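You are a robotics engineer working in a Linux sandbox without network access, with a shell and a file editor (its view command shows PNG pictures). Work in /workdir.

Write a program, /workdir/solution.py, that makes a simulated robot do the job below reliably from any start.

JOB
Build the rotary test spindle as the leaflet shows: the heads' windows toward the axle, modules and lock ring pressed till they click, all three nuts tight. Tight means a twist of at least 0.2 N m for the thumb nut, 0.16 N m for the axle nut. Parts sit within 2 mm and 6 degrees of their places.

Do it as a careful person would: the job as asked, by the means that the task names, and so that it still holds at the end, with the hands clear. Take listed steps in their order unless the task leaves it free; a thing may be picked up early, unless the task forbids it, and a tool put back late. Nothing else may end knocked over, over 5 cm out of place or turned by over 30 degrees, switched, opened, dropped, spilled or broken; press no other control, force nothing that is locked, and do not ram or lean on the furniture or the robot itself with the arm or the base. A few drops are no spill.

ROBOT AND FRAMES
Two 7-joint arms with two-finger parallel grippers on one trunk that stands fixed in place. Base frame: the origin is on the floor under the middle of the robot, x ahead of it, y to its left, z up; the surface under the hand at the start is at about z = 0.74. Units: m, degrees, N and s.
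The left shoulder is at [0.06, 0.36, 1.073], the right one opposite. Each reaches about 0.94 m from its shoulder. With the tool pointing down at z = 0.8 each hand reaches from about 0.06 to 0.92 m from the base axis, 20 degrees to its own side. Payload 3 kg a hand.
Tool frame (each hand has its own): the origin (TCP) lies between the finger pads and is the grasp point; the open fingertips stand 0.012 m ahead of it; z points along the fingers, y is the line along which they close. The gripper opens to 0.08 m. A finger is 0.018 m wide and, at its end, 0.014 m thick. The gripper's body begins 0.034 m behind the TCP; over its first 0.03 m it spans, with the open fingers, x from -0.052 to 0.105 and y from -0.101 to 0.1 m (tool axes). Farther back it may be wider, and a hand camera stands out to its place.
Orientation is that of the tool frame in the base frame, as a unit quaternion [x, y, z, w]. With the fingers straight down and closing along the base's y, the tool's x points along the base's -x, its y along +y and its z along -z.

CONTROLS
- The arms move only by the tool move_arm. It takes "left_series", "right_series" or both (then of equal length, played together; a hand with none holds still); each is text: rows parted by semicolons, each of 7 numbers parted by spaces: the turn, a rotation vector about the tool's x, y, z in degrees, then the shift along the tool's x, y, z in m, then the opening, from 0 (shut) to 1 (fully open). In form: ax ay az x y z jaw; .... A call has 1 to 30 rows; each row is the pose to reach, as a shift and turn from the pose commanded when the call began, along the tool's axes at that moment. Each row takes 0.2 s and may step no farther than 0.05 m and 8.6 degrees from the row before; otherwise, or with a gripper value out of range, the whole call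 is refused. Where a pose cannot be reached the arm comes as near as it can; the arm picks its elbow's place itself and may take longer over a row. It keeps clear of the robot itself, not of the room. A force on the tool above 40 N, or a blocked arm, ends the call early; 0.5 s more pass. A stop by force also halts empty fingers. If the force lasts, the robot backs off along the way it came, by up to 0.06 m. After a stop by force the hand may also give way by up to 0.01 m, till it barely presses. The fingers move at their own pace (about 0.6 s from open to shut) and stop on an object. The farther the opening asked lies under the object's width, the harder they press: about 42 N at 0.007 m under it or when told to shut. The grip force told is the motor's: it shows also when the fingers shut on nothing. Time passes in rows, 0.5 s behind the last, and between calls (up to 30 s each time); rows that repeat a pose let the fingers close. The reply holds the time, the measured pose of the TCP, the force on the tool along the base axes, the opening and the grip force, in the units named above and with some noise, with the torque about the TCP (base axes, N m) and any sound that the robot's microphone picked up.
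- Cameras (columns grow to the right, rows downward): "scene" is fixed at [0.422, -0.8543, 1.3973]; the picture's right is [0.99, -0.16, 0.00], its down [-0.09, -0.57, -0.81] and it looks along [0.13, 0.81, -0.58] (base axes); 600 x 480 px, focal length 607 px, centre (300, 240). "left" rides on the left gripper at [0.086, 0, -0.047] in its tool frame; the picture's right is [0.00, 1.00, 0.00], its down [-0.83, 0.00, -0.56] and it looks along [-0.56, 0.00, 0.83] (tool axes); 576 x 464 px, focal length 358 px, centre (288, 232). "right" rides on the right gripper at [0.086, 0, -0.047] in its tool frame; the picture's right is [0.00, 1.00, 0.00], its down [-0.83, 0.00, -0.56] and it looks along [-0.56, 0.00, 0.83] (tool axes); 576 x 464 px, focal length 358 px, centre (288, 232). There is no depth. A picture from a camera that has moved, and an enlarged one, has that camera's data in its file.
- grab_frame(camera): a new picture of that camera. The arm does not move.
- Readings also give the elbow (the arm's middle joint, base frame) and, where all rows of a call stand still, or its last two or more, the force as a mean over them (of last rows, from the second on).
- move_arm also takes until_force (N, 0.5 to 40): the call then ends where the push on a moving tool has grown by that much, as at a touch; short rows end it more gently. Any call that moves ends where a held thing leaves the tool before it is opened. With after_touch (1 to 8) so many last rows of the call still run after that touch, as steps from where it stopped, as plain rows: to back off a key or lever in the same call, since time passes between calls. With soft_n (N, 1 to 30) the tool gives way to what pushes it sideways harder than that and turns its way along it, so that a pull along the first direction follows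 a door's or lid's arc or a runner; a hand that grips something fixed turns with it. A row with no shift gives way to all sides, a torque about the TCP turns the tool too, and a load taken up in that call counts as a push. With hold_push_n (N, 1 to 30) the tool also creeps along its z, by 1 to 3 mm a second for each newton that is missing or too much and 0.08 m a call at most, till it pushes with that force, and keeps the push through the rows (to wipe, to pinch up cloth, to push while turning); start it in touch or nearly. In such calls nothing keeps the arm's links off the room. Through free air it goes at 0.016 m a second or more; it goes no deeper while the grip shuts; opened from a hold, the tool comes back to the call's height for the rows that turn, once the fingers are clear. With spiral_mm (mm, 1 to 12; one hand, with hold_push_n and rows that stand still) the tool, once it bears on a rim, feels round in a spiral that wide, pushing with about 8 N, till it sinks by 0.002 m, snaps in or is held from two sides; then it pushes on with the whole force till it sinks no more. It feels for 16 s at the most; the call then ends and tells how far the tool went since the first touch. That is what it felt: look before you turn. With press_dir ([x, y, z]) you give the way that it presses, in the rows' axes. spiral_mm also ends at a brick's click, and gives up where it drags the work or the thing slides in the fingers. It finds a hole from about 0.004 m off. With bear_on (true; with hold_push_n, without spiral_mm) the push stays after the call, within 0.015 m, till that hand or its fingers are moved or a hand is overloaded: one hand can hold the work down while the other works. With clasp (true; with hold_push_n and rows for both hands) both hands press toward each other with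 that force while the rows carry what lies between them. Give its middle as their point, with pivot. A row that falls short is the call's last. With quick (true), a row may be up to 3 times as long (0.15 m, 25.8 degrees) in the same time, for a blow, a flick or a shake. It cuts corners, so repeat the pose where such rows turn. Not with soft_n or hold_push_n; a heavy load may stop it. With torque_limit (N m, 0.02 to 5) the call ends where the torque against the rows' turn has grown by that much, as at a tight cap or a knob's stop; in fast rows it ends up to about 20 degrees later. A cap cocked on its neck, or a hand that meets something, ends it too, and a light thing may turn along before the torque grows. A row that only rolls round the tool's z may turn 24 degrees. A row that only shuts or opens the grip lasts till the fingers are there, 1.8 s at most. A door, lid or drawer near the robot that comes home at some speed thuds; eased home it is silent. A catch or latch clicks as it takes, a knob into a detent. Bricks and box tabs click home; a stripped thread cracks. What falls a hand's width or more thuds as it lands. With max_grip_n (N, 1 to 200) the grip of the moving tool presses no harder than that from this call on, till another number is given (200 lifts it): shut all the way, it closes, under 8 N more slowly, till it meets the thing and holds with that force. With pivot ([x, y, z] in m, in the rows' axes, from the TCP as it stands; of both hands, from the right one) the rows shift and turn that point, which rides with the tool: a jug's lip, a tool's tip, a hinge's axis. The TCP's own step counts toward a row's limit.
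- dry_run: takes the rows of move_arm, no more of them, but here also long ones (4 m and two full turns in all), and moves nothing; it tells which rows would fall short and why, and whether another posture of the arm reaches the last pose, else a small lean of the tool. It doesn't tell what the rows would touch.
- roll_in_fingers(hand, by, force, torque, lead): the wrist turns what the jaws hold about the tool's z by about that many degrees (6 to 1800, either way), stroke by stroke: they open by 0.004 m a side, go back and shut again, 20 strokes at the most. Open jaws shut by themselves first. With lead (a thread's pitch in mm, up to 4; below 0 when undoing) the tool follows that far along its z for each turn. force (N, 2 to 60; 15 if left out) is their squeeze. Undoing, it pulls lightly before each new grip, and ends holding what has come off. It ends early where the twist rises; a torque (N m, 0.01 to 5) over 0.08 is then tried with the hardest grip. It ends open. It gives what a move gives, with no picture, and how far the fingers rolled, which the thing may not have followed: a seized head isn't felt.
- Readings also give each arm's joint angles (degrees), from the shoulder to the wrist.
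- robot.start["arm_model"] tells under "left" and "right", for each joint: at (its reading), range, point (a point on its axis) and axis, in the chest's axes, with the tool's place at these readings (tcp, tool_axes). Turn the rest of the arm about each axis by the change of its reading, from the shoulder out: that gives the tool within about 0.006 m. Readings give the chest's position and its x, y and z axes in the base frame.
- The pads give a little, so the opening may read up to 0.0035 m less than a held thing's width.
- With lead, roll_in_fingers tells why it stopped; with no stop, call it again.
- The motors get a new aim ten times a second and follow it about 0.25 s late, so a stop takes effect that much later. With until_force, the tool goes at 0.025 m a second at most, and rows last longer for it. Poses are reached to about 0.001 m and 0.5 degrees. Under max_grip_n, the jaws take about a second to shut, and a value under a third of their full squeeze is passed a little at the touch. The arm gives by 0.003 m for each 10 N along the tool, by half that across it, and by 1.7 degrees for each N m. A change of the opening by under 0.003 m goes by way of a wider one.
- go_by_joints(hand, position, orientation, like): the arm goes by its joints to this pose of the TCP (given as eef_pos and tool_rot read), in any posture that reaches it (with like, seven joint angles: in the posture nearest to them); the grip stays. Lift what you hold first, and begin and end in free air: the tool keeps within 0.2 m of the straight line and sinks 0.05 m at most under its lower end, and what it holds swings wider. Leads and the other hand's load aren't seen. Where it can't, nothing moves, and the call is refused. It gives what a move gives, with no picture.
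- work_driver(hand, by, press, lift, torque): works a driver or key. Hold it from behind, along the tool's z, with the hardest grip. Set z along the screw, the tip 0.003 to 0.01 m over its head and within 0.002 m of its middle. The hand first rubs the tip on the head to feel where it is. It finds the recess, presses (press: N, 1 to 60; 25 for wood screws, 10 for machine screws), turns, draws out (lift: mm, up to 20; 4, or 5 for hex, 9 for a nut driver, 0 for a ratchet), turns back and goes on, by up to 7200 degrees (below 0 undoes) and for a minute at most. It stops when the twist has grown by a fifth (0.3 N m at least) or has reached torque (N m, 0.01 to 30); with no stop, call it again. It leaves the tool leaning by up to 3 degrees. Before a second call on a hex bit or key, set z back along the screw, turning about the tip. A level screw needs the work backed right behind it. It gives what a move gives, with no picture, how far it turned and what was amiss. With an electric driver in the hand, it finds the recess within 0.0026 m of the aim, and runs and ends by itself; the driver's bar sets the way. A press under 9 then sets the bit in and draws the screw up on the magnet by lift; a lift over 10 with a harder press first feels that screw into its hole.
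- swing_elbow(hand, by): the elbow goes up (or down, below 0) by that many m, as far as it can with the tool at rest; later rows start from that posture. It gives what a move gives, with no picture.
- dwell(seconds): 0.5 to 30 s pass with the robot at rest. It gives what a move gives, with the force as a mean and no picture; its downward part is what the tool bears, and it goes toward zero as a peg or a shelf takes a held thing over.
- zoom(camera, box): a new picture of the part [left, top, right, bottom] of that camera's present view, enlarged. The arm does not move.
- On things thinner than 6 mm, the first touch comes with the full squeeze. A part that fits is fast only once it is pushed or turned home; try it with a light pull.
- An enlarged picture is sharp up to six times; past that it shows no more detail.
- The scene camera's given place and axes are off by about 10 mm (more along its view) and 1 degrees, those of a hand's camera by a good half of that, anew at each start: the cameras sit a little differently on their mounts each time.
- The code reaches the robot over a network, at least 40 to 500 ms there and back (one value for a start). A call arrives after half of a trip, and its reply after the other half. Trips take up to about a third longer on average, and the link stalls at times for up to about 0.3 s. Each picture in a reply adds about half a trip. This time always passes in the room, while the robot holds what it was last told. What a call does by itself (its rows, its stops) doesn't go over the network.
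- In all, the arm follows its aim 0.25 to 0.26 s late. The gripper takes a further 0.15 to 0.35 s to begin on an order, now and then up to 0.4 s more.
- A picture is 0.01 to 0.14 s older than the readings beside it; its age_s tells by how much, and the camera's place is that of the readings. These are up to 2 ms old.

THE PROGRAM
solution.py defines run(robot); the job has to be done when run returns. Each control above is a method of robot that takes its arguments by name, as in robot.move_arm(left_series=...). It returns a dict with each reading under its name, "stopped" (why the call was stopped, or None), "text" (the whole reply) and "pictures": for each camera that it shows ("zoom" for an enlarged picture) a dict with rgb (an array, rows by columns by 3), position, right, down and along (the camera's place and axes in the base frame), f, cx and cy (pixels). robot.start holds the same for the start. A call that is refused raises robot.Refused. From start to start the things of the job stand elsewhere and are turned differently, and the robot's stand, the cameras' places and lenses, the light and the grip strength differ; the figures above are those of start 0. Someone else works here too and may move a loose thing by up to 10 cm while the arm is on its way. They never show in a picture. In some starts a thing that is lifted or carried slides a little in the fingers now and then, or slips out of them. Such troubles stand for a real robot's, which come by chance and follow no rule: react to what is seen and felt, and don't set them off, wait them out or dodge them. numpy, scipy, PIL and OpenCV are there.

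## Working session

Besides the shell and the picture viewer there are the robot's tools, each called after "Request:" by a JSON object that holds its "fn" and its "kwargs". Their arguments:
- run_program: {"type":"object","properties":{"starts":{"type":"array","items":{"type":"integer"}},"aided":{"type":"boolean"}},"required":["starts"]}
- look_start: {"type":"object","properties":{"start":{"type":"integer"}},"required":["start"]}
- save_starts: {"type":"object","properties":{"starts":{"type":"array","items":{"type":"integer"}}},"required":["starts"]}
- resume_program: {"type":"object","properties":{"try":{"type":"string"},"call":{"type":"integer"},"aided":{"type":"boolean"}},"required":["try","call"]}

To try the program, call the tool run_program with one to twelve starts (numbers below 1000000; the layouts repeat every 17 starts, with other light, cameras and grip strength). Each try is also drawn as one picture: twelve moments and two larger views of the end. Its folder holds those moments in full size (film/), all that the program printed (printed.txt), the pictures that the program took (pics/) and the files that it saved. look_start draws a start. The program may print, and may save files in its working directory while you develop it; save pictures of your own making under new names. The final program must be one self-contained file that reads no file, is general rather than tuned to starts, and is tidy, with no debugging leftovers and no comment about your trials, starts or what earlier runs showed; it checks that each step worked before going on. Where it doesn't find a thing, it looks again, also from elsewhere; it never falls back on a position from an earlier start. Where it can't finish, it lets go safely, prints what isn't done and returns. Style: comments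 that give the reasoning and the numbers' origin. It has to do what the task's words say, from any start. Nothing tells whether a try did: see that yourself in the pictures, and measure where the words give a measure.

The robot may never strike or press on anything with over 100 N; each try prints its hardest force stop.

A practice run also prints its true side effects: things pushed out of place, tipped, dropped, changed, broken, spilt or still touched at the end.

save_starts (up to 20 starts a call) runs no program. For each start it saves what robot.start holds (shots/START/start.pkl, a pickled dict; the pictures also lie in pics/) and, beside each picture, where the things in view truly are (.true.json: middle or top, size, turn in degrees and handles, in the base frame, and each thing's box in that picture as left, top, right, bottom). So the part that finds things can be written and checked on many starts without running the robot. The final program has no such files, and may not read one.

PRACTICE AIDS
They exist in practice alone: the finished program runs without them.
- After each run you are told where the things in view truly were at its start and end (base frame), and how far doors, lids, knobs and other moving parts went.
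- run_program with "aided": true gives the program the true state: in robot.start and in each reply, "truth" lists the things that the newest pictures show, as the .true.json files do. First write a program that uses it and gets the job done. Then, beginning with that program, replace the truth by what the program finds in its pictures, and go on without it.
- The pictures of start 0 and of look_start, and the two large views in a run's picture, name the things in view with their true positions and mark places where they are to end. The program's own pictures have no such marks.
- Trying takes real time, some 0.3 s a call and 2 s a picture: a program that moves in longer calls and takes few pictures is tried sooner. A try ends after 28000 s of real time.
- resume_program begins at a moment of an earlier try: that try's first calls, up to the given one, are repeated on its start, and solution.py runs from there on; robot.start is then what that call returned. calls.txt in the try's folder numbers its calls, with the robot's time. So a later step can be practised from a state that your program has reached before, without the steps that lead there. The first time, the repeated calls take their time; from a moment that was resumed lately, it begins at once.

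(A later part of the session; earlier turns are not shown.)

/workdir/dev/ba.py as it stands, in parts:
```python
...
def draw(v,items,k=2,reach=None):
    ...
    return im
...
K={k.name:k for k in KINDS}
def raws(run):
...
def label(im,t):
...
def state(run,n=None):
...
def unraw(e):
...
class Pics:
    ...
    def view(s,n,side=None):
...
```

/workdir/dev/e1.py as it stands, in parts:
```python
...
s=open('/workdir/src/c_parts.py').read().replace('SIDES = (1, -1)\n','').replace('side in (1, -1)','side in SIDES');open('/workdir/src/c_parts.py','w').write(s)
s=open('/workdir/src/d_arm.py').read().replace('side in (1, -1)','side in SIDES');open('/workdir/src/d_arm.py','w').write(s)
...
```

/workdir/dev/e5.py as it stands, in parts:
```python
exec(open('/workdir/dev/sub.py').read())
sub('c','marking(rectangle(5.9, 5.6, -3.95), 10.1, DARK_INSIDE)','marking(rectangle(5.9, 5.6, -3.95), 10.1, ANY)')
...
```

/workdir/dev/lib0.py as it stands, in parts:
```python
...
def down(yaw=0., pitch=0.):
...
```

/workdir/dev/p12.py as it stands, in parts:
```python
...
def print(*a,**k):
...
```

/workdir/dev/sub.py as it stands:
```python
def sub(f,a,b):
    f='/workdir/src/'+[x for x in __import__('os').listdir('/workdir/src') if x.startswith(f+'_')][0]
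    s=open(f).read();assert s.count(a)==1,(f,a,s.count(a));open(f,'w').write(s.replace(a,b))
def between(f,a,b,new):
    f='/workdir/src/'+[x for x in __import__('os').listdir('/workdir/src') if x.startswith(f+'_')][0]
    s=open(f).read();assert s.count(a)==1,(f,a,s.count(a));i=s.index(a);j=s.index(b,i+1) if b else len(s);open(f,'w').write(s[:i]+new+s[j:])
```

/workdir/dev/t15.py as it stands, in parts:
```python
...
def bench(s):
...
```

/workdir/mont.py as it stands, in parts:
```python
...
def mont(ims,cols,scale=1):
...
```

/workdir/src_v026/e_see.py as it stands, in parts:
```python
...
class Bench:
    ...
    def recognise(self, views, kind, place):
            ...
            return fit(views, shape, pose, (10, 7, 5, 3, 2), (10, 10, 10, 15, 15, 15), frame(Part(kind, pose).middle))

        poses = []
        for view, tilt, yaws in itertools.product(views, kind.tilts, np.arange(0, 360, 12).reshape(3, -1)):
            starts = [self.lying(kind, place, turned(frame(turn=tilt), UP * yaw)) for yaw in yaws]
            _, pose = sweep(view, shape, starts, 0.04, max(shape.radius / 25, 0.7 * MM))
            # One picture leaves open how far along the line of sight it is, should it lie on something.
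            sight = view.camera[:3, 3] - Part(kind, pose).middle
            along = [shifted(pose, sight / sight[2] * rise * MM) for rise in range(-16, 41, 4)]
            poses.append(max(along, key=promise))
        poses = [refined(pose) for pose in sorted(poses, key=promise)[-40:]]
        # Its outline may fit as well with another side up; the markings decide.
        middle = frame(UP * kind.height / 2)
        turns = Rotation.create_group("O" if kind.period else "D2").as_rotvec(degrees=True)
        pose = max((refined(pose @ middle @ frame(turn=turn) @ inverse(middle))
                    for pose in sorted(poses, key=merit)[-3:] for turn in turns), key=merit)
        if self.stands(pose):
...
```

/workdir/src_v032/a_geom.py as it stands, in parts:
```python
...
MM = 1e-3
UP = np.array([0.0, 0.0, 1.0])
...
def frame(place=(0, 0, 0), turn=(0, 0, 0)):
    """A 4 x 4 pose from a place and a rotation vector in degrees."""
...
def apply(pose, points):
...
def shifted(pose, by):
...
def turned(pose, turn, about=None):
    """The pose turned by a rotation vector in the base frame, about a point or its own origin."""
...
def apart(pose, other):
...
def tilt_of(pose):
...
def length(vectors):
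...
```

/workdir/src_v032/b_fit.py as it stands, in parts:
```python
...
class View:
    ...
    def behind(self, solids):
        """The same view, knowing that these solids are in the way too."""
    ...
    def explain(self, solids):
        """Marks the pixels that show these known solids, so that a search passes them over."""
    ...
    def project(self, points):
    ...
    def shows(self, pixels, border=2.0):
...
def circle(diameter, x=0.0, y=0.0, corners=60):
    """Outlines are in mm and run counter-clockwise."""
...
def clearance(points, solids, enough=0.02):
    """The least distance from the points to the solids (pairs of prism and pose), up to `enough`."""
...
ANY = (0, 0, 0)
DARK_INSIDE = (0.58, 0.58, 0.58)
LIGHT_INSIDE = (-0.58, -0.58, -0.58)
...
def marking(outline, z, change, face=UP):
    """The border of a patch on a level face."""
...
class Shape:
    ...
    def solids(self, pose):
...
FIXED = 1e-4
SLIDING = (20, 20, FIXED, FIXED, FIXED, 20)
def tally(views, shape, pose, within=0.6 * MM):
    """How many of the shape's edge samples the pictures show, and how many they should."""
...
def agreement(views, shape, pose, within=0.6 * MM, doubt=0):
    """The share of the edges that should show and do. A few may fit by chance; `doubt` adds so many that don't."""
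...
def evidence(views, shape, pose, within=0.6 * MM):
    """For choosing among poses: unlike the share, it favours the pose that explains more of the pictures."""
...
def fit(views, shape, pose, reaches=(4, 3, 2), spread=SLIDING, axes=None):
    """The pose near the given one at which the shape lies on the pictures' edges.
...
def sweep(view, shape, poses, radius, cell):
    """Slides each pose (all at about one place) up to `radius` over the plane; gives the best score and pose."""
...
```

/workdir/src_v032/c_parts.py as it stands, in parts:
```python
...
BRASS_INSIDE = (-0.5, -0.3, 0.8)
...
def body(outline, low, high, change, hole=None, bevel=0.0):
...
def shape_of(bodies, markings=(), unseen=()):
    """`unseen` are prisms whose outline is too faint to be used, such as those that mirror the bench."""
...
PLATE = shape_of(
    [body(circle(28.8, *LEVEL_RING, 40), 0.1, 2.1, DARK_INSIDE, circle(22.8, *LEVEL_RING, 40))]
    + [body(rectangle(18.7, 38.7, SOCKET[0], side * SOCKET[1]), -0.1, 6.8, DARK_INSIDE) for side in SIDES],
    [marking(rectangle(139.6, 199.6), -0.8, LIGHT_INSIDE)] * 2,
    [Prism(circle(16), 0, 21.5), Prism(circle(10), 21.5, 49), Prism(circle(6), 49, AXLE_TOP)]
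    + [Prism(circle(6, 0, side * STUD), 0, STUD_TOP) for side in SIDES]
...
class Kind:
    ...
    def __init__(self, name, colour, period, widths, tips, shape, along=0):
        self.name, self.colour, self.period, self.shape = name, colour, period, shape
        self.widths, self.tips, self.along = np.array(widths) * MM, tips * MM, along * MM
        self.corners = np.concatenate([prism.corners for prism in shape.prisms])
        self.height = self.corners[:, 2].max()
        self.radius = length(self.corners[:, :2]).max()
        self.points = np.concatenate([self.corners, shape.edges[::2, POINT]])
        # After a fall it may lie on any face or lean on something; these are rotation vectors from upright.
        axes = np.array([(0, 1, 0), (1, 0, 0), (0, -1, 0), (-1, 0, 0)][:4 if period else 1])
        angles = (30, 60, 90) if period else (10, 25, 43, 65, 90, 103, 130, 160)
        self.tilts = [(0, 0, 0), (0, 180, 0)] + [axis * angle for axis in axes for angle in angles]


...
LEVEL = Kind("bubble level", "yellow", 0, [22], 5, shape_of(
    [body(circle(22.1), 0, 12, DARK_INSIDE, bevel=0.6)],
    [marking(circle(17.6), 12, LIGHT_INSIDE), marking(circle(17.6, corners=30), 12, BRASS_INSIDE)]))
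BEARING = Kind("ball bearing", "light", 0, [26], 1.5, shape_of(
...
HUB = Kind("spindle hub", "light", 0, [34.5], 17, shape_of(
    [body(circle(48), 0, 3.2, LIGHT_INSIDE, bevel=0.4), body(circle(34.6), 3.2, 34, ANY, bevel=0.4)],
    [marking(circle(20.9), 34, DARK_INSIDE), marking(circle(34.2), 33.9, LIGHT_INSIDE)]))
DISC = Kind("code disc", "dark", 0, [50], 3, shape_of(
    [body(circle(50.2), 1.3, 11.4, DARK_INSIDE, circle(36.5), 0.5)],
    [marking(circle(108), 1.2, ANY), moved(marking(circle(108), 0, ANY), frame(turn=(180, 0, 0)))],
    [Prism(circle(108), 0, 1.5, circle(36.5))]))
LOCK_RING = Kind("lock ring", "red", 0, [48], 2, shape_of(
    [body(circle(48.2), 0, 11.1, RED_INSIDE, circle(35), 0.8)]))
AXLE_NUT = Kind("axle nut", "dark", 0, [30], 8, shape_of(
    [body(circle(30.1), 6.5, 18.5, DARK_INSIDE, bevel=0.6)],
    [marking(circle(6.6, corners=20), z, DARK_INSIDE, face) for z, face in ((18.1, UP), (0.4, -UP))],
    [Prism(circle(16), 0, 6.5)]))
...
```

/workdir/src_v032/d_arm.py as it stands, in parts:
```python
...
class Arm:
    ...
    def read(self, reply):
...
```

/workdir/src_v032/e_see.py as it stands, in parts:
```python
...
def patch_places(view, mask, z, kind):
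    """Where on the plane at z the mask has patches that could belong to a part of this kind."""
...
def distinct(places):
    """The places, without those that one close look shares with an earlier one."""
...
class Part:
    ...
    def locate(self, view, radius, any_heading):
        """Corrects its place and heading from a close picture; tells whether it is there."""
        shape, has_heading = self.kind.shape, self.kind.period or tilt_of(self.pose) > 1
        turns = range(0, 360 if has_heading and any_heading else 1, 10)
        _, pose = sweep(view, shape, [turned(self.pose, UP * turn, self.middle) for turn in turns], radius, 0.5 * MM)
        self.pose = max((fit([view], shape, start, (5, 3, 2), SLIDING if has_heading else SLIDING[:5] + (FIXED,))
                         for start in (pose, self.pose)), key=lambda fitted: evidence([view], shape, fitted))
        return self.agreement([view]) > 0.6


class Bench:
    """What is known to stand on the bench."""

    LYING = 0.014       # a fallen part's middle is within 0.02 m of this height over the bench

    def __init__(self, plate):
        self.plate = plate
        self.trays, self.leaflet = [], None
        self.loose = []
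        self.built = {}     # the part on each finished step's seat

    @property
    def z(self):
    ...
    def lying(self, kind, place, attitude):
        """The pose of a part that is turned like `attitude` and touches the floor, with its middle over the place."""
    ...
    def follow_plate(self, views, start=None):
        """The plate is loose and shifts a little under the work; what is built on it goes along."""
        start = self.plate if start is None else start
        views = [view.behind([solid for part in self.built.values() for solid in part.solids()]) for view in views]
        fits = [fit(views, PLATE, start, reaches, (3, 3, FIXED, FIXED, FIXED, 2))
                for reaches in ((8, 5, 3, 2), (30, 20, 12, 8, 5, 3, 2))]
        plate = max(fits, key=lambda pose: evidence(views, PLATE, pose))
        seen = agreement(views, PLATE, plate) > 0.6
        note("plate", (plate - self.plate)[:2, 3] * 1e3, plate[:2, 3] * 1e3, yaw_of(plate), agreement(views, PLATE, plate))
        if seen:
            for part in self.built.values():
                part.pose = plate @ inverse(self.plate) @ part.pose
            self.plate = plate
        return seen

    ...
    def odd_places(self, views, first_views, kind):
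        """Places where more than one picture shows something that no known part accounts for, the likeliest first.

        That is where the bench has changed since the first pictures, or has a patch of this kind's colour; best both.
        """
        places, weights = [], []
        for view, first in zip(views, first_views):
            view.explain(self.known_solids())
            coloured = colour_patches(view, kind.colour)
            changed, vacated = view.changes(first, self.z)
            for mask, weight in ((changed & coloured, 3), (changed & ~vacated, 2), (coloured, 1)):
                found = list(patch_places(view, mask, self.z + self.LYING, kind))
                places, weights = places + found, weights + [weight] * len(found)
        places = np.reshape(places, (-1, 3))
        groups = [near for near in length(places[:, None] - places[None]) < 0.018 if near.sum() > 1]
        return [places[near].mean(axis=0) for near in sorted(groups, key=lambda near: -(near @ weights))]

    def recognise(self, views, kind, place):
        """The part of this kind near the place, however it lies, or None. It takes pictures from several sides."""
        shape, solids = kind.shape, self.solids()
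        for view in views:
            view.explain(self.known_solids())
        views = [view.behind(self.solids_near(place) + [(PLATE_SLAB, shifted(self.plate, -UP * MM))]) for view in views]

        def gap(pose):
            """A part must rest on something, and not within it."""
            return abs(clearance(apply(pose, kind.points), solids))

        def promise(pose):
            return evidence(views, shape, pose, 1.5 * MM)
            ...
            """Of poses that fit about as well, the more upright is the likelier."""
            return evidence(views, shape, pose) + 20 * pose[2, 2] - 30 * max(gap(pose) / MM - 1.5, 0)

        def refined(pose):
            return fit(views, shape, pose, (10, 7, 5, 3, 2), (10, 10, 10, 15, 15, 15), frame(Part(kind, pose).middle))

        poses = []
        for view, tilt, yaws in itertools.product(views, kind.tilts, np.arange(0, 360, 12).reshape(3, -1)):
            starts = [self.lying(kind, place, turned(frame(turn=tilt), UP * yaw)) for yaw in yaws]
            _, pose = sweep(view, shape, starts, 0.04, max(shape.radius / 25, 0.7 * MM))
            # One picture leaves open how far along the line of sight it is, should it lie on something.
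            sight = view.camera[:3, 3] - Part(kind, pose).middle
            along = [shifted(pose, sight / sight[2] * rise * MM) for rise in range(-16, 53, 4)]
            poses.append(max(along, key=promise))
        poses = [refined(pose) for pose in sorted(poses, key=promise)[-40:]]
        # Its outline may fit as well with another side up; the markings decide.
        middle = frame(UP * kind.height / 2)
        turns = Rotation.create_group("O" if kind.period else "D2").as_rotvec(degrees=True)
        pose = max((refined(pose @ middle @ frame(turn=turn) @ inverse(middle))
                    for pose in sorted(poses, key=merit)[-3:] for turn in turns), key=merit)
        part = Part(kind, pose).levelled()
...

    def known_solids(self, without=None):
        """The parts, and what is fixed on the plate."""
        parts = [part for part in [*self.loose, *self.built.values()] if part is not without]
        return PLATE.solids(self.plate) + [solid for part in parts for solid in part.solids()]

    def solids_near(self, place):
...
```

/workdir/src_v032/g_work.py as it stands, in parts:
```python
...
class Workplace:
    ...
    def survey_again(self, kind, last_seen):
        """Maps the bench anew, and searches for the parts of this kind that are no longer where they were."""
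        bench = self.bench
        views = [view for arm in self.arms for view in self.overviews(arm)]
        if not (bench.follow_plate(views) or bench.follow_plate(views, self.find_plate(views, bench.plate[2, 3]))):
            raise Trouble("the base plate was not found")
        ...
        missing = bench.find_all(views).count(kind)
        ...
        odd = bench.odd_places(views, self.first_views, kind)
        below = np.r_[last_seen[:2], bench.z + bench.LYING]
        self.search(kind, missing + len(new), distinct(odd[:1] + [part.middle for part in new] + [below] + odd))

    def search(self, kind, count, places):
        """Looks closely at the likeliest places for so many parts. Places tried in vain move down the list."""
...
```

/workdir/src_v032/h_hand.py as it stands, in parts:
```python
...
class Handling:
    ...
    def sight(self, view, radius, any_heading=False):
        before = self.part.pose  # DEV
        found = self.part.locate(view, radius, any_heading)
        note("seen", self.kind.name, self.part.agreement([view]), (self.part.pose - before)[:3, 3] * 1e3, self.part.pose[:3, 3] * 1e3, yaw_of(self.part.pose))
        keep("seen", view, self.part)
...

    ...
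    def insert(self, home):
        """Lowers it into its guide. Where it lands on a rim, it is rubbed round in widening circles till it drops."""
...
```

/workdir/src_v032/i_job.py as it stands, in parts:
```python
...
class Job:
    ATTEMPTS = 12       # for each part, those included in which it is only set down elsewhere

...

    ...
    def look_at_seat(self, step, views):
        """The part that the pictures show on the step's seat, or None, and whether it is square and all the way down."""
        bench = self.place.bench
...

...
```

```bash
cd /workdir; cat > dev/t45.py <<'E'
exec(open('/workdir/dev/ba.py').read())
# first group(s) of close views after a call that show a place
ims=[]
for a in sys.argv[3:]:
    run,lo,pl,cnt=a.split(':');pl=np.array(pl.split(','),float)*MM;c=0
    for r in raws('0%s_start%s'%tuple(run.split('_'))):
        if r[0]<int(lo) or r[1]!='close': continue
        v=unraw(r);q=v.project(pl)
        if not v.shows(q,60): continue
        im=cv2.getRectSubPix(draw(v,[],1),(260,240),tuple(map(float,q)))
        ims.append(label(im,f'{run} {r[0]}'));c+=1
        if c==int(cnt): break
cv2.imwrite('/workdir/v/a.jpg',mont(ims,int(sys.argv[1]),float(sys.argv[2])))
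E
python3 dev/t45.py 6 1 32_34:466:642,-22,812:3 32_37:790:664,44,812:3 32_40:671:612,-164,813:3 32_43:670:602,31,811:3 32_38:758:660,-121,800:3 32_45:1116:607,-139,804:3 32_44:1158:654,86,790:3 32_42:395:521,-126,746:3 32_39:610:591,17,762:3 32_41:400:582,-105,762:3
```

```text
(no output)
```

View /workdir/v/a.jpg

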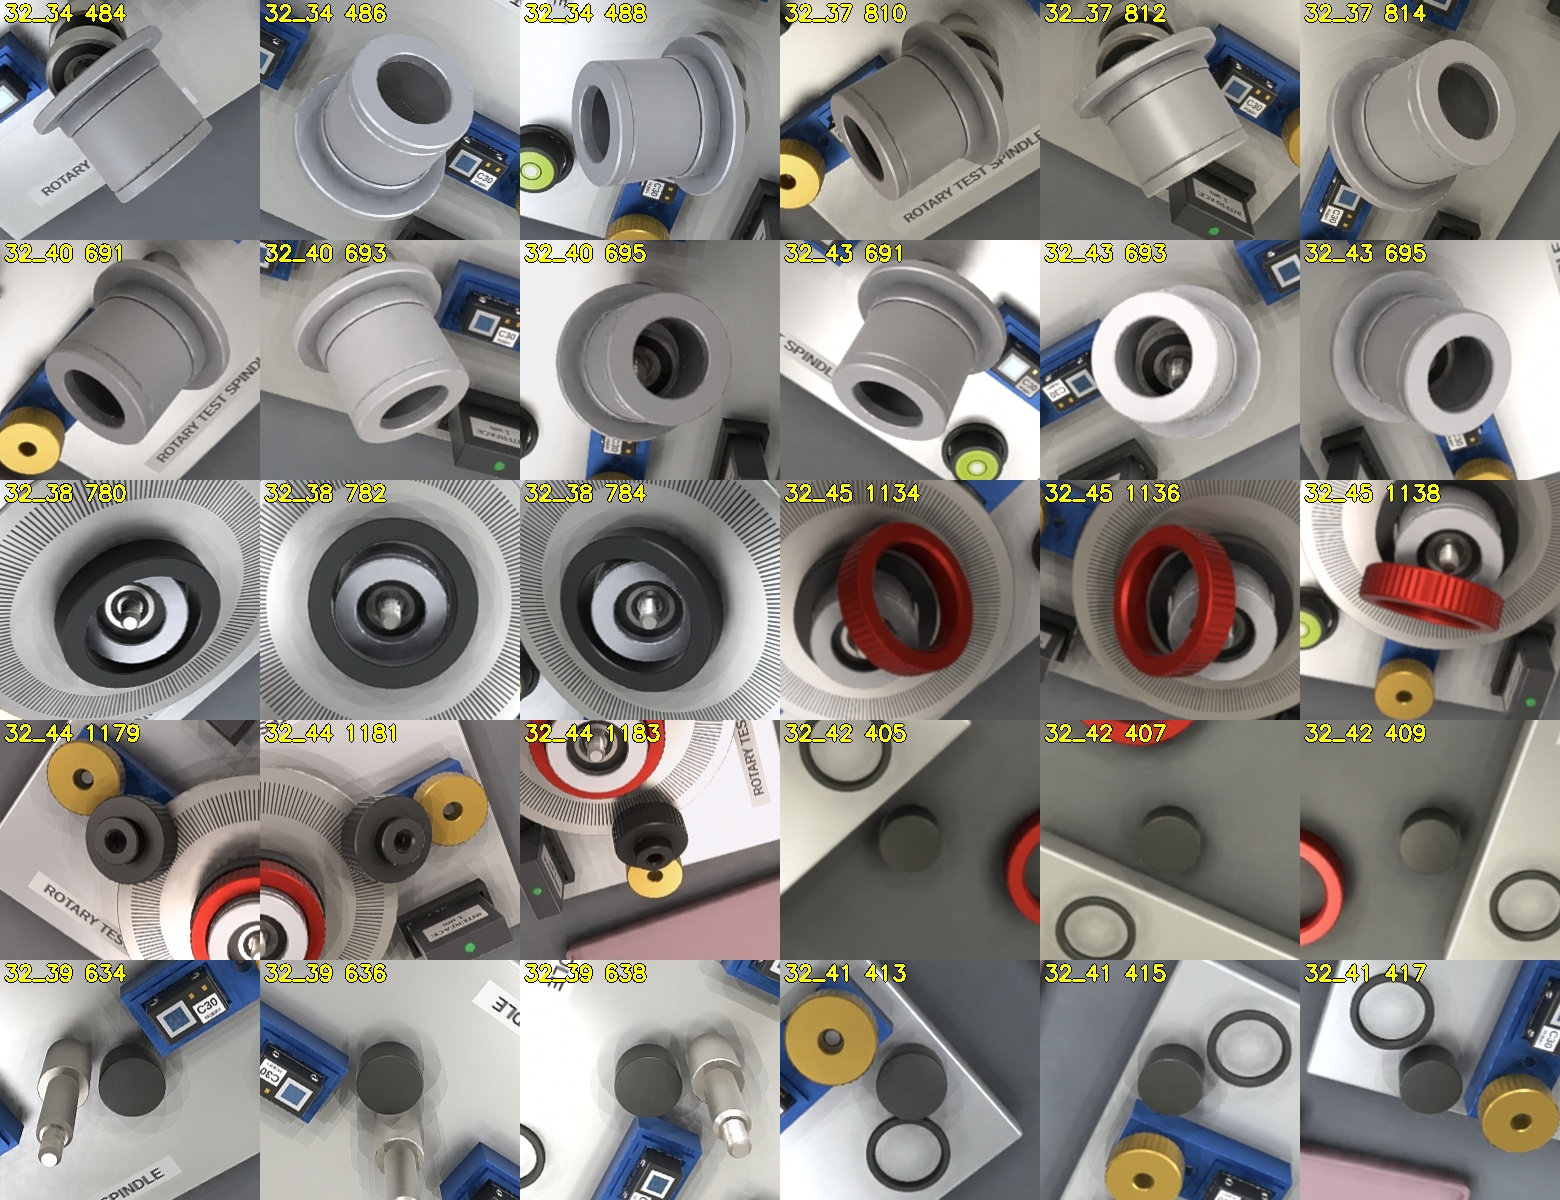

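```bash
cd /workdir; python3 - <<'E'
exec(open('dev/sub.py').read())
sub('i','''"""The part that the pictures show on the step's seat, or None, and whether it is square and all the way down."""''','''"""The part that the pictures show on the step's seat, or None, and whether it is square and right down."""''')
sub('e','range(-16, 53, 4)','range(-16, 41, 4)')
sub('e','''    LYING = 0.014       # a fallen part's middle is within 0.02 m of this height over the bench
''','''    # A fallen part's middle is within 0.02 m of one of these heights over the bench.
    LYING = 0.014       # on the bench, a tray or the plate
    PERCHED = 0.06      # on the axle or on what is built round it
''')
sub('e','''                found = list(patch_places(view, mask, self.z + self.LYING, kind))
''','''                low, high = (patch_places(view, mask, self.z + height, kind) for height in (self.LYING, self.PERCHED))
                found = [*low, *high[length(high[:, :2] - self.plate[:2, 3]) < DISC.radius + 0.01]]
''')
sub('e','''            starts = [self.lying(kind, place, turned(frame(turn=tilt), UP * yaw)) for yaw in yaws]
''','''            starts = [self.lying(kind, place, turned(frame(turn=tilt), UP * yaw)) for yaw in yaws]
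            if place[2] > self.z + 2 * self.LYING:
                starts = [shifted(start, place - Part(kind, start).middle) for start in starts]
''')
sub('e','''            return abs(clearance(apply(pose, kind.points), solids))
''','''            return abs(min(clearance(apply(pose, kind.points), solids), max(clearance(props, shape.solids(pose)), 0)))
''')
sub('e','''        shape, solids = kind.shape, self.solids()
''','''        shape, solids = kind.shape, self.solids()
        props = np.concatenate([apply(pose, prism.corners) for prism, pose in self.known_solids()])
''')
sub('e','''self.kind.period or tilt_of(self.pose) > 1
''','''self.kind.period or 8 < tilt_of(self.pose) < 172
''')
sub('g','''        below = np.r_[last_seen[:2], bench.z + bench.LYING]
        self.search(kind, missing + len(new), distinct(odd[:1] + [part.middle for part in new] + [below] + odd))
''','''        below = [np.r_[last_seen[:2], bench.z + bench.LYING]]
        if length(last_seen[:2] - bench.plate[:2, 3]) < DISC.radius:
            below.insert(0, np.r_[bench.plate[:2, 3], bench.z + bench.PERCHED])
        self.search(kind, missing + len(new), distinct(odd[:1] + [part.middle for part in new] + below + odd))
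''')
sub('i','ATTEMPTS = 12 ','ATTEMPTS = 16 ')
E
cat > dev/t46.py <<'E'
exec(open('/workdir/dev/ba.py').read())
import os
C=[('032_start34',488,HUB,(642,-22,812)),('032_start37',814,HUB,(664,44,812)),('032_start40',695,HUB,(612,-164,813)),('032_start43',695,HUB,(602,31,811)),('026_start32',994,HUB,(606,-108,814)),('032_start38',784,DISC,(660,-121,802)),('032_start45',1138,LOCK_RING,(607,-139,804)),('032_start44',1183,AXLE_NUT,(654,86,790)),('032_start42',409,LEVEL,(521,-126,746)),('032_start39',638,LEVEL,(591,17,762))]
if not os.path.exists('dev/perch.pkl'):
    pickle.dump([[r for r in raws(run) if r[1]=='close' and n-5<r[0]<=n] for run,n,_,_ in C],open('dev/perch.pkl','wb'))
R=pickle.load(open('dev/perch.pkl','rb'));ims=[]
def case(i):
    run,n,kind,true=C[i];b=state(run,n)['place'].bench;b.loose=[p for p in b.loose if p.kind is not kind]
    return b,[unraw(r) for r in R[i]],kind,np.array(true)*MM
if sys.argv[0].endswith('t46.py'):
  for i in [int(a) for a in sys.argv[2:]]:
    b,vs,kind,true=case(i);t=time.time()
    place=np.r_[b.plate[:2,3],b.z+b.PERCHED] if i<7 else true+(0.008,-0.01,0.01) if i==7 else np.r_[true[:2]+0.005,b.z+b.LYING]
    print(i,true*1e3,end=' ');p=b.recognise(vs,kind,place);print('   ',bool(p),'%.0fs'%(time.time()-t),flush=True)
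    ims+=[label(cv2.getRectSubPix(draw(v,[(kind.shape,p.pose)] if p else [],1,2),(260,240),tuple(map(float,v.project(true)))),str(i)) for v in vs]
  cv2.imwrite('v/%s.jpg'%sys.argv[1],mont(ims,6,1))
E
export OMP_NUM_THREADS=1 OPENBLAS_NUM_THREADS=1; python3 dev/t46.py a 0; (python3 dev/t46.py a 1 2 3 4 > v/o1.txt &  python3 dev/t46.py b 5 6 7 8 9 > v/o2.txt; wait); cat v/o1.txt v/o2.txt
```

```text
0 [642. -22. 812.] # recognised spindle hub [641.796 -22.028 811.687] 59.270114734858424 6.242300838888353 0.7824427480916031
    True 20s
1 [664.  44. 812.] # recognised spindle hub [650.476  59.048 799.846] 160.69896100922938 63.54791692679106 0.2905982905982906
    False 20s
2 [ 612. -164.  813.] # recognised spindle hub [ 596.226 -145.402  798.453] 159.49928120642502 156.03945944691392 0.2553191489361702
    False 21s
3 [602.  31. 811.] # recognised spindle hub [605.106  25.434 799.383] 151.034757625892 88.31113246566787 0.4942528735632184
    False 20s
4 [ 606. -108.  814.] # recognised spindle hub [ 606.912 -138.943  827.863] 137.52872371631383 144.1752882254766 0.28346456692913385
    False 20s
5 [ 660. -121.  802.] # recognised code disc [ 693.204 -107.618  821.326] 100.86521374064358 -155.62488759671913 0.45217391304347826
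    False 20s
6 [ 607. -139.  804.] # recognised lock ring [ 607.523 -138.697  803.804] 52.214832585541025 85.58390499610016 0.9073482428115016
    True 20s
7 [654.  86. 790.] # recognised axle nut [653.635  86.129 790.945] 163.06208260847092 92.78782841044607 0.8395522388059702
    True 19s
8 [ 521. -126.  746.] # recognised bubble level [ 521.127 -126.487  745.603] 179.49432339719633 -78.89384082286166 0.5972222222222222
    False 12s
9 [591.  17. 762.] # recognised bubble level [590.481  16.494 761.937] 178.27356900165836 -29.805969808038956 0.9444444444444444
    True 16s
```

```bash
cd /workdir; cat > dev/t47.py <<'E'
exec(open('/workdir/dev/ba.py').read())
import re
out=[];ims=[]
for d in sorted(glob.glob('runs/032_*')+glob.glob('runs/026_*')):
    run=d[5:];ns=[]
    for l in open(d+'/log.txt',errors='ignore'):
        if l[0].isdigit(): n=int(l.split()[0])
        elif 'TROUBLE' in l and 'not where it was' in l and 'plate' not in l: ns.append(n)
    if not ns: continue
    for r in raws(run):
        if r[0] in ns and r[1]=='seen' and tilt_of(r[4])>4:
            out.append((run,r));v=unraw(r);p=Part(K[r[3]],r[4]);b=state(run,r[0]-1)['place'].bench
            q=min((q for q in b.loose if q.kind is p.kind),key=lambda q:apart(q.pose,p.pose));vb=v.behind(b.known_solids(without=q))
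            t='%s %d %.2f %.2f'%(run[1:3]+run[9:],r[0],p.agreement([v]),p.agreement([vb]))
            k=2 if v.f<400 else 1
            ims.append(label(cv2.getRectSubPix(draw(v,[(p.kind.shape,p.pose)],k),(300,300),tuple(map(float,k*v.project(p.middle)))),t))
pickle.dump(out,open('dev/gone.pkl','wb'))
cv2.imwrite('v/c.jpg',mont(ims,5,1))
E
python3 dev/t47.py
```

```text
(no output)
```

View /workdir/v/c.jpg

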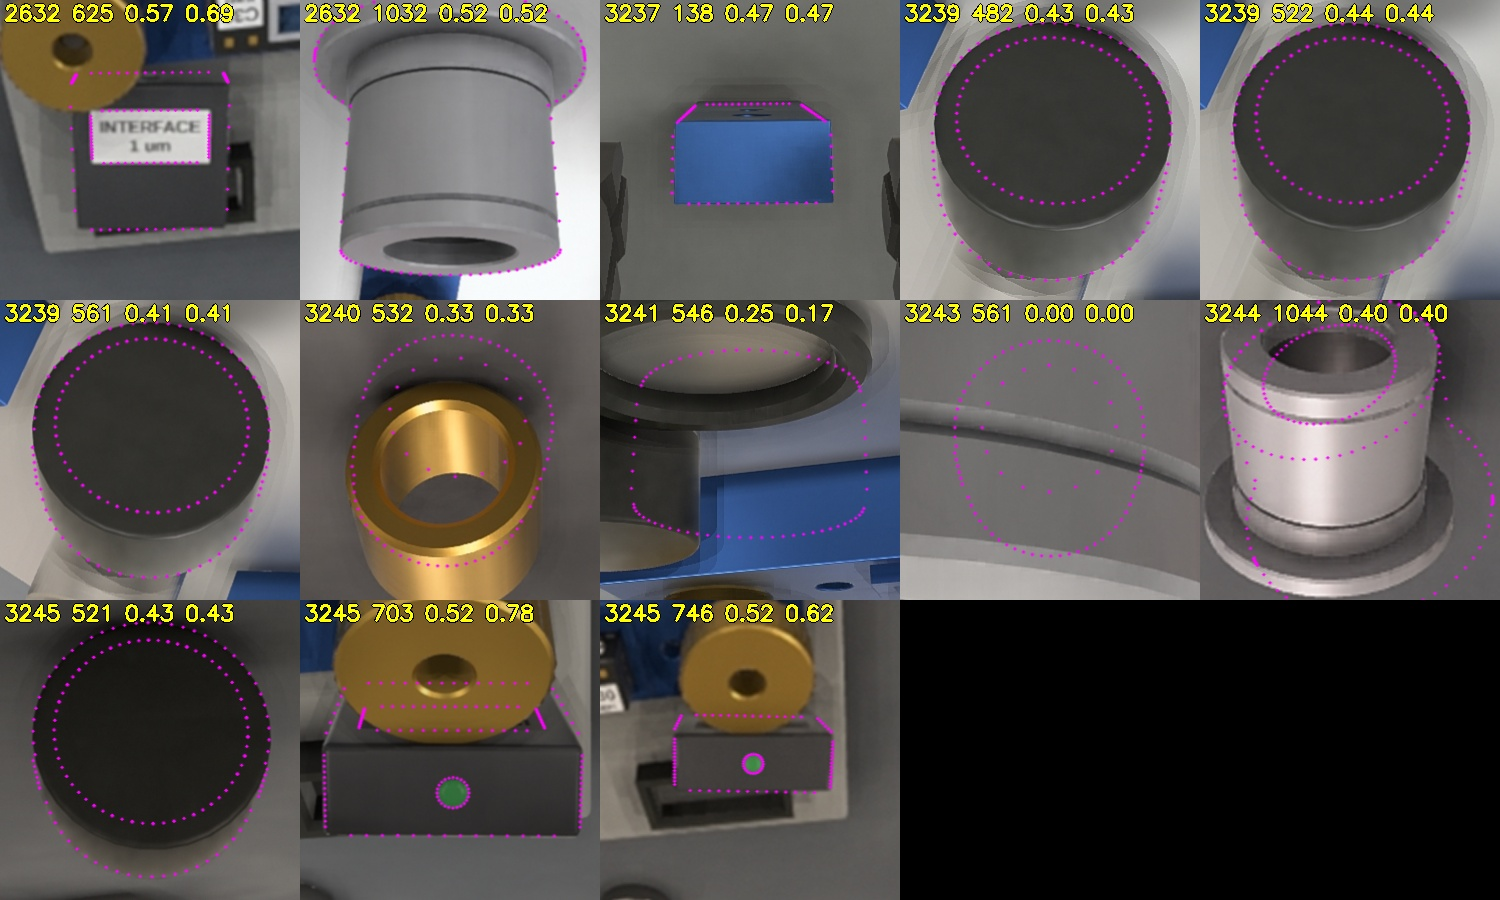

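```bash
cd /workdir; python3 - <<'E'
exec(open('dev/sub.py').read())
between('e','''        turns = range(0, 360 if has_heading and any_heading''','''

class Bench''','''        spread = SLIDING if has_heading else SLIDING[:5] + (FIXED,)
        start, self.pose = self.pose, fit([view], shape, self.pose, (5, 3, 2), spread)
        # How a fallen part lies was made out from several sides; one picture is not to overrule that lightly.
        if tilt_of(start) > 4 and self.agreement([view]) > 0.45:
            return True
        turns = range(0, 360 if has_heading and any_heading else 1, 10)
        _, pose = sweep(view, shape, [turned(start, UP * turn, self.middle) for turn in turns], radius, 0.5 * MM)
        self.pose = max(fit([view], shape, pose, (5, 3, 2), spread), self.pose,
                        key=lambda fitted: evidence([view], shape, fitted))
        return self.agreement([view]) > 0.6
''')
sub('e','[turned(start, UP * turn, self.middle) for turn in turns], radius','[turned(start, UP * turn, middle) for turn in turns], radius')
sub('e','''        start, self.pose = self.pose, fit([view], shape, self.pose, (5, 3, 2), spread)
''','''        start, middle = self.pose, self.middle
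        self.pose = fit([view], shape, start, (5, 3, 2), spread)
''')
sub('h','''        before = self.part.pose  # DEV
''','''        before = self.part.pose  # DEV
        view.hiding += self.bench.built_solids()
''')
sub('e','''    def known_solids(self, without=None):
        """The parts, and what is fixed on the plate."""
        parts = [part for part in [*self.loose, *self.built.values()] if part is not without]
        return PLATE.solids(self.plate) + [solid for part in parts for solid in part.solids()]
''','''    def built_solids(self):
        return [solid for part in self.built.values() for solid in part.solids()]

    def known_solids(self, without=None):
        """The parts, and what is fixed on the plate."""
        loose = [solid for part in self.loose if part is not without for solid in part.solids()]
        return PLATE.solids(self.plate) + loose + self.built_solids()
''')
sub('e','view.behind([solid for part in self.built.values() for solid in part.solids()])','view.behind(self.built_solids())')
E
cat > dev/t48.py <<'E'
exec(open('/workdir/dev/t46.py').read())
T={}
for i in (0,1,2,3,4,5):
    b,vs,kind,true=case(i);sh=kind.shape
    ps=[]
    for tl in (20,35,50,60):
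        for y in range(0,360,15):
            p=turned(frame(turn=(0,tl,0)),UP*y);p=shifted(p,true-Part(kind,p).middle);ps.append(p)
    ps=sorted(ps,key=lambda p:-evidence(vs,sh,p,1.5*MM))[:10]
    p=max([fit(vs,sh,p,(10,7,5,3,2),(1,1,1,15,15,15),frame(true)) for p in ps],key=lambda p:evidence(vs,sh,p));T[i]=p
    vb=[v.behind(b.solids_near(true)) for v in vs]
    print(i,Part(kind,p).middle*1e3,tilt_of(p),agreement(vs,sh,p),agreement(vb,sh,p),evidence(vb,sh,p),clearance(apply(p,kind.points),b.solids()))
    ims+=[label(cv2.getRectSubPix(draw(v,[(kind.shape,p)],2,2),(520,480),tuple(map(float,2*v.project(true)))),str(i)) for v in vs if i in(1,2,3)]
pickle.dump(T,open('dev/perchT.pkl','wb'))
cv2.imwrite('v/a.jpg',mont(ims,3,1))
E
python3 dev/t48.py
```

```text
0 [641.794 -22.016 811.664] 59.25671658719619 0.7908745247148289 0.7908745247148289 251.0 0.0016932317877423383
1 [663.732  43.926 811.025] 54.01300288097995 0.7995689655172413 0.7995689655172413 231.5 0.002536486096825297
2 [ 612.158 -164.038  812.589] 35.435884097118574 0.8166144200626959 0.8166144200626959 345.5 0.0028687535792329966
3 [602.437  30.9   810.171] 32.17236035647297 0.8288431061806656 0.8288431061806656 361.0 0.0028933091725498357
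4 [ 606.391 -108.042  813.194] 45.31392448239724 0.8061420345489443 0.8061420345489443 268.5 0.0028700444456608003
5 [ 659.807 -120.822  803.936] 34.59781839242345 0.4614003590664273 0.4835164835164835 -132.5 -0.004083064948140711
```

View /workdir/v/a.jpg

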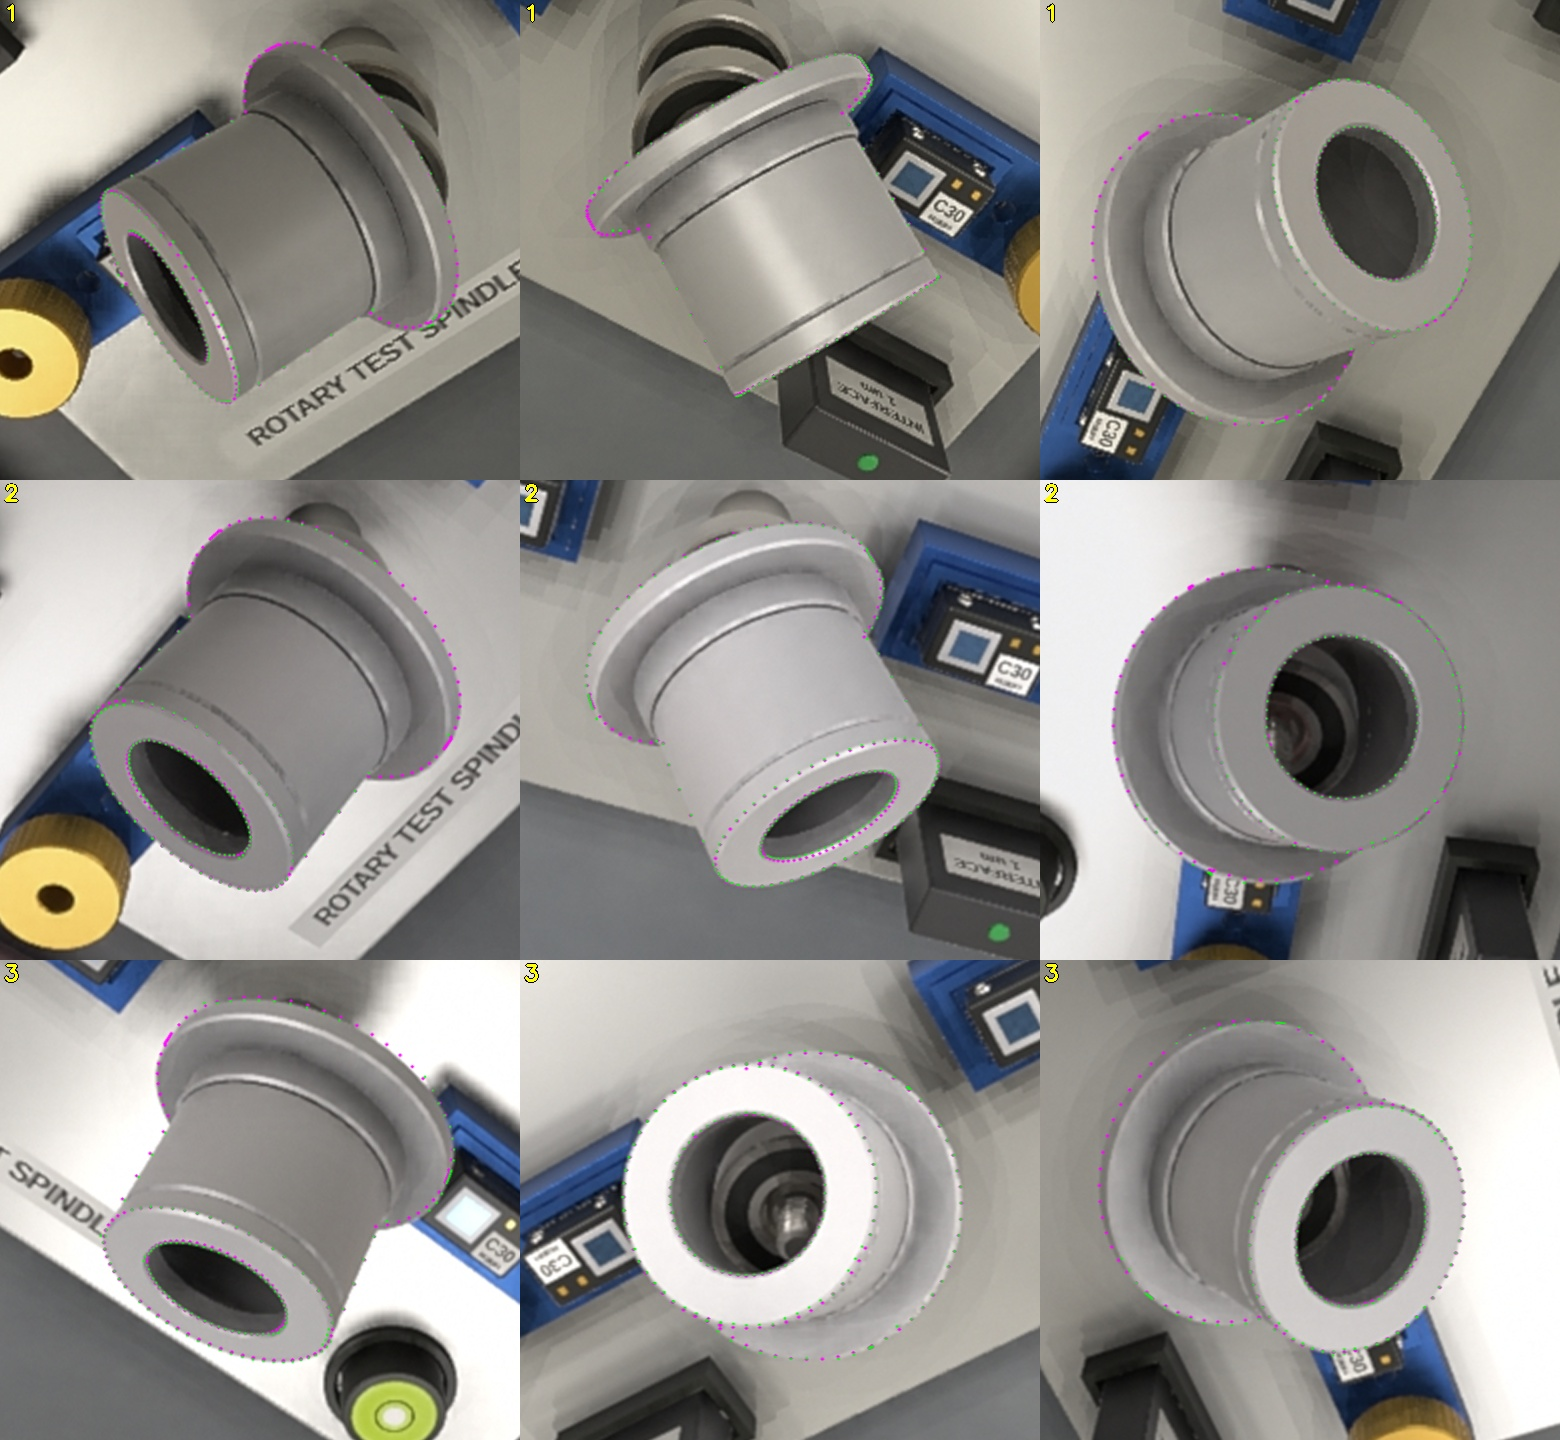

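```bash
cd /workdir; cat > dev/t49.py <<'E'
exec(open('/workdir/dev/t46.py').read())
ex=int(sys.argv[1])
for i in (1,2,3,4,5):
    b,views,kind,true=case(i);shape=kind.shape;place=np.r_[b.plate[:2,3],b.z+b.PERCHED]
    if ex:
        for v in views: v.explain(b.known_solids())
    views=[v.behind(b.solids_near(place)) for v in views];poses=[]
    for view, tilt, yaws in itertools.product(views, kind.tilts, np.arange(0, 360, 12).reshape(3, -1)):
        starts=[turned(frame(turn=tilt),UP*y) for y in yaws];starts=[shifted(s,place-Part(kind,s).middle) for s in starts]
        sc,pose=sweep(view,shape,starts,0.04,max(shape.radius/25,0.7*MM))
        sight=view.camera[:3,3]-Part(kind,pose).middle
        along=[shifted(pose,sight/sight[2]*r*MM) for r in range(-16,41,4)];t=np.array([tally(views,shape,p,1.5*MM) for p in along])
        e=t[:,0]-1.5*(t[:,1]-t[:,0]);a=t[:,0]/(t[:,1]+40)
        poses.append((sc,e.max(),a.max(),along[e.argmax()],along[a.argmax()]))
    for key,k in((0,3),(1,3),(2,4)):
        ps=sorted(poses,key=lambda p:-p[key])[:25]
        ag=[agreement(views,shape,fit(views,shape,p[k],(10,7,5,3,2),(10,10,10,15,15,15),frame(Part(kind,p[k]).middle))) for p in ps]
        print(i,'ex',ex,'key',key,[j for j,x in enumerate(ag) if x>0.65],'%.2f'%max(ag),end=' | ')
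    print()
E
export OMP_NUM_THREADS=1 OPENBLAS_NUM_THREADS=1; (python3 dev/t49.py 0 > v/o1.txt &  python3 dev/t49.py 1 > v/o2.txt; wait); cat v/o1.txt v/o2.txt
```

```text
1 ex 0 key 0 [] 0.44 | 1 ex 0 key 1 [] 0.50 | 1 ex 0 key 2 [] 0.50 | 
2 ex 0 key 0 [] 0.46 | 2 ex 0 key 1 [] 0.46 | 2 ex 0 key 2 [6] 0.81 | 
3 ex 0 key 0 [0] 0.83 | 3 ex 0 key 1 [14] 0.83 | 3 ex 0 key 2 [2] 0.83 | 
4 ex 0 key 0 [18] 0.80 | 4 ex 0 key 1 [6, 24] 0.80 | 4 ex 0 key 2 [0, 2] 0.80 | 
5 ex 0 key 0 [7] 0.91 | 5 ex 0 key 1 [0, 1] 0.91 | 5 ex 0 key 2 [0, 2, 13] 0.91 | 
1 ex 1 key 0 [] 0.37 | 1 ex 1 key 1 [] 0.45 | 1 ex 1 key 2 [] 0.45 | 
2 ex 1 key 0 [] 0.37 | 2 ex 1 key 1 [] 0.36 | 2 ex 1 key 2 [] 0.37 | 
3 ex 1 key 0 [] 0.46 | 3 ex 1 key 1 [] 0.46 | 3 ex 1 key 2 [] 0.46 | 
4 ex 1 key 0 [] 0.29 | 4 ex 1 key 1 [] 0.43 | 4 ex 1 key 2 [] 0.43 | 
5 ex 1 key 0 [] 0.49 | 5 ex 1 key 1 [] 0.53 | 5 ex 1 key 2 [] 0.53 | 
```

```bash
cd /workdir; python3 - <<'E'
exec(open('dev/sub.py').read())
sub('c','(10, 25, 43, 65, 90, 103, 130, 160)','(10, 22, 33, 44, 55, 70, 90, 103, 130, 160)')
sub('c','''    [marking(circle(17.6), 12, LIGHT_INSIDE), marking(circle(17.6, corners=30), 12, BRASS_INSIDE)]))''','''    [marking(circle(17.6), 12, LIGHT_INSIDE), marking(circle(17.6, corners=30), 12, BRASS_INSIDE),
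     marking(circle(21.4), 0.2, ANY, -UP)]))''')
s=open('dev/t49.py').read()
s=s.replace("    if ex:\n        for v in views: v.explain(b.known_solids())\n","").replace("(10,7,5,3,2)","(14,10,7,5,3,2)")
s=s.replace("for i in (1,2,3,4,5):","""if ex: HUB.shape=shape_of([body(circle(48), 0, 3.2, ANY, bevel=0.4), body(circle(34.6), 3.2, 34, ANY, bevel=0.4)],[marking(circle(20.9), 34, DARK_INSIDE), marking(circle(34.2), 33.9, LIGHT_INSIDE)])
for i in (0,1,2,3,4)+((5,) if ex else ()):""")
open('dev/t49.py','w').write(s)
E
export OMP_NUM_THREADS=1 OPENBLAS_NUM_THREADS=1; (python3 dev/t49.py 1 > v/o2.txt &  python3 dev/t49.py 0 > v/o1.txt; python3 dev/t46.py b 8 9 >> v/o1.txt; wait); cat v/o1.txt v/o2.txt; cat dev/t33.py
```

```text
0 ex 0 key 0 [] 0.47 | 0 ex 0 key 1 [] 0.45 | 0 ex 0 key 2 [] 0.54 | 
1 ex 0 key 0 [] 0.56 | 1 ex 0 key 1 [] 0.56 | 1 ex 0 key 2 [] 0.56 | 
2 ex 0 key 0 [] 0.43 | 2 ex 0 key 1 [22] 0.81 | 2 ex 0 key 2 [2] 0.81 | 
3 ex 0 key 0 [0, 1] 0.83 | 3 ex 0 key 1 [0, 1, 2] 0.83 | 3 ex 0 key 2 [0, 1, 2, 10] 0.83 | 
4 ex 0 key 0 [3, 23] 0.80 | 4 ex 0 key 1 [0, 4, 24] 0.81 | 4 ex 0 key 2 [0, 1, 2] 0.81 | 
8 [ 521. -126.  746.] # recognised bubble level [ 521.131 -126.426  745.486] 179.25281982170668 -141.1735866639555 0.7121212121212122
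    True 16s
9 [591.  17. 762.] # recognised bubble level [590.489  16.496 761.953] 179.43784749745953 -132.10726749979753 0.952020202020202
    True 21s
0 ex 1 key 0 [0, 5, 16] 0.87 | 0 ex 1 key 1 [0, 14, 18] 0.87 | 0 ex 1 key 2 [0, 4, 8, 9, 18] 0.87 | 
1 ex 1 key 0 [0, 1, 10] 0.94 | 1 ex 1 key 1 [0, 24] 0.94 | 1 ex 1 key 2 [0, 4, 13] 0.94 | 
2 ex 1 key 0 [0, 15, 20] 0.93 | 2 ex 1 key 1 [0, 13] 0.93 | 2 ex 1 key 2 [0, 7, 11, 12, 24] 0.93 | 
3 ex 1 key 0 [0, 4, 6, 23] 0.89 | 3 ex 1 key 1 [0, 1, 3, 5, 20] 0.90 | 3 ex 1 key 2 [0, 1, 4, 5, 16, 21] 0.90 | 
4 ex 1 key 0 [0, 1, 2, 9] 0.94 | 4 ex 1 key 1 [0, 1, 6, 15] 0.94 | 4 ex 1 key 2 [0, 1, 5, 7] 0.94 | 
5 ex 1 key 0 [6, 11, 14, 22] 0.91 | 5 ex 1 key 1 [0, 2, 4, 15] 0.91 | 5 ex 1 key 2 [0, 2, 5, 10, 16] 0.91 | 
exec(open('/workdir/dev/ba.py').read())
np.set_printoptions(precision=0);last=[];cv2.setNumThreads(1)
def note(*a): last[:]=a
R=pickle.load(open('/workdir/dev/rec%s.pkl'%sys.argv[1],'rb'))
def one(i):
    run,n,name,place,plate,trays,leaflet,loose,raw,old,tilt,sc=R[i]
    b=Bench(plate);b.trays=trays;b.leaflet=leaflet;b.loose=[Part(K[k],p) for k,p in loose]
    t=time.time();p=b.recognise([unraw(r) for r in raw],K[name],place)
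    same=(not p and sc<0.5) or (p and sc>0.7 and length(p.middle-old)<2*MM and abs(last[3]-tilt)<6)
    if not same: print(i,run[9:],n,name[-6:],place[:2]*1e3,'old',old*1e3,'t%.0f %.2f'%(tilt,sc),'new',last[2],'t%.0f %.2f'%(last[3],last[5]),'ok' if p else 'NONE',flush=True)
    return time.time()-t
import multiprocessing as mp
print('mean s',np.mean(mp.get_context('fork').Pool(2).map(one,[int(a) for a in sys.argv[2:]] or range(len(R)),1)))
```

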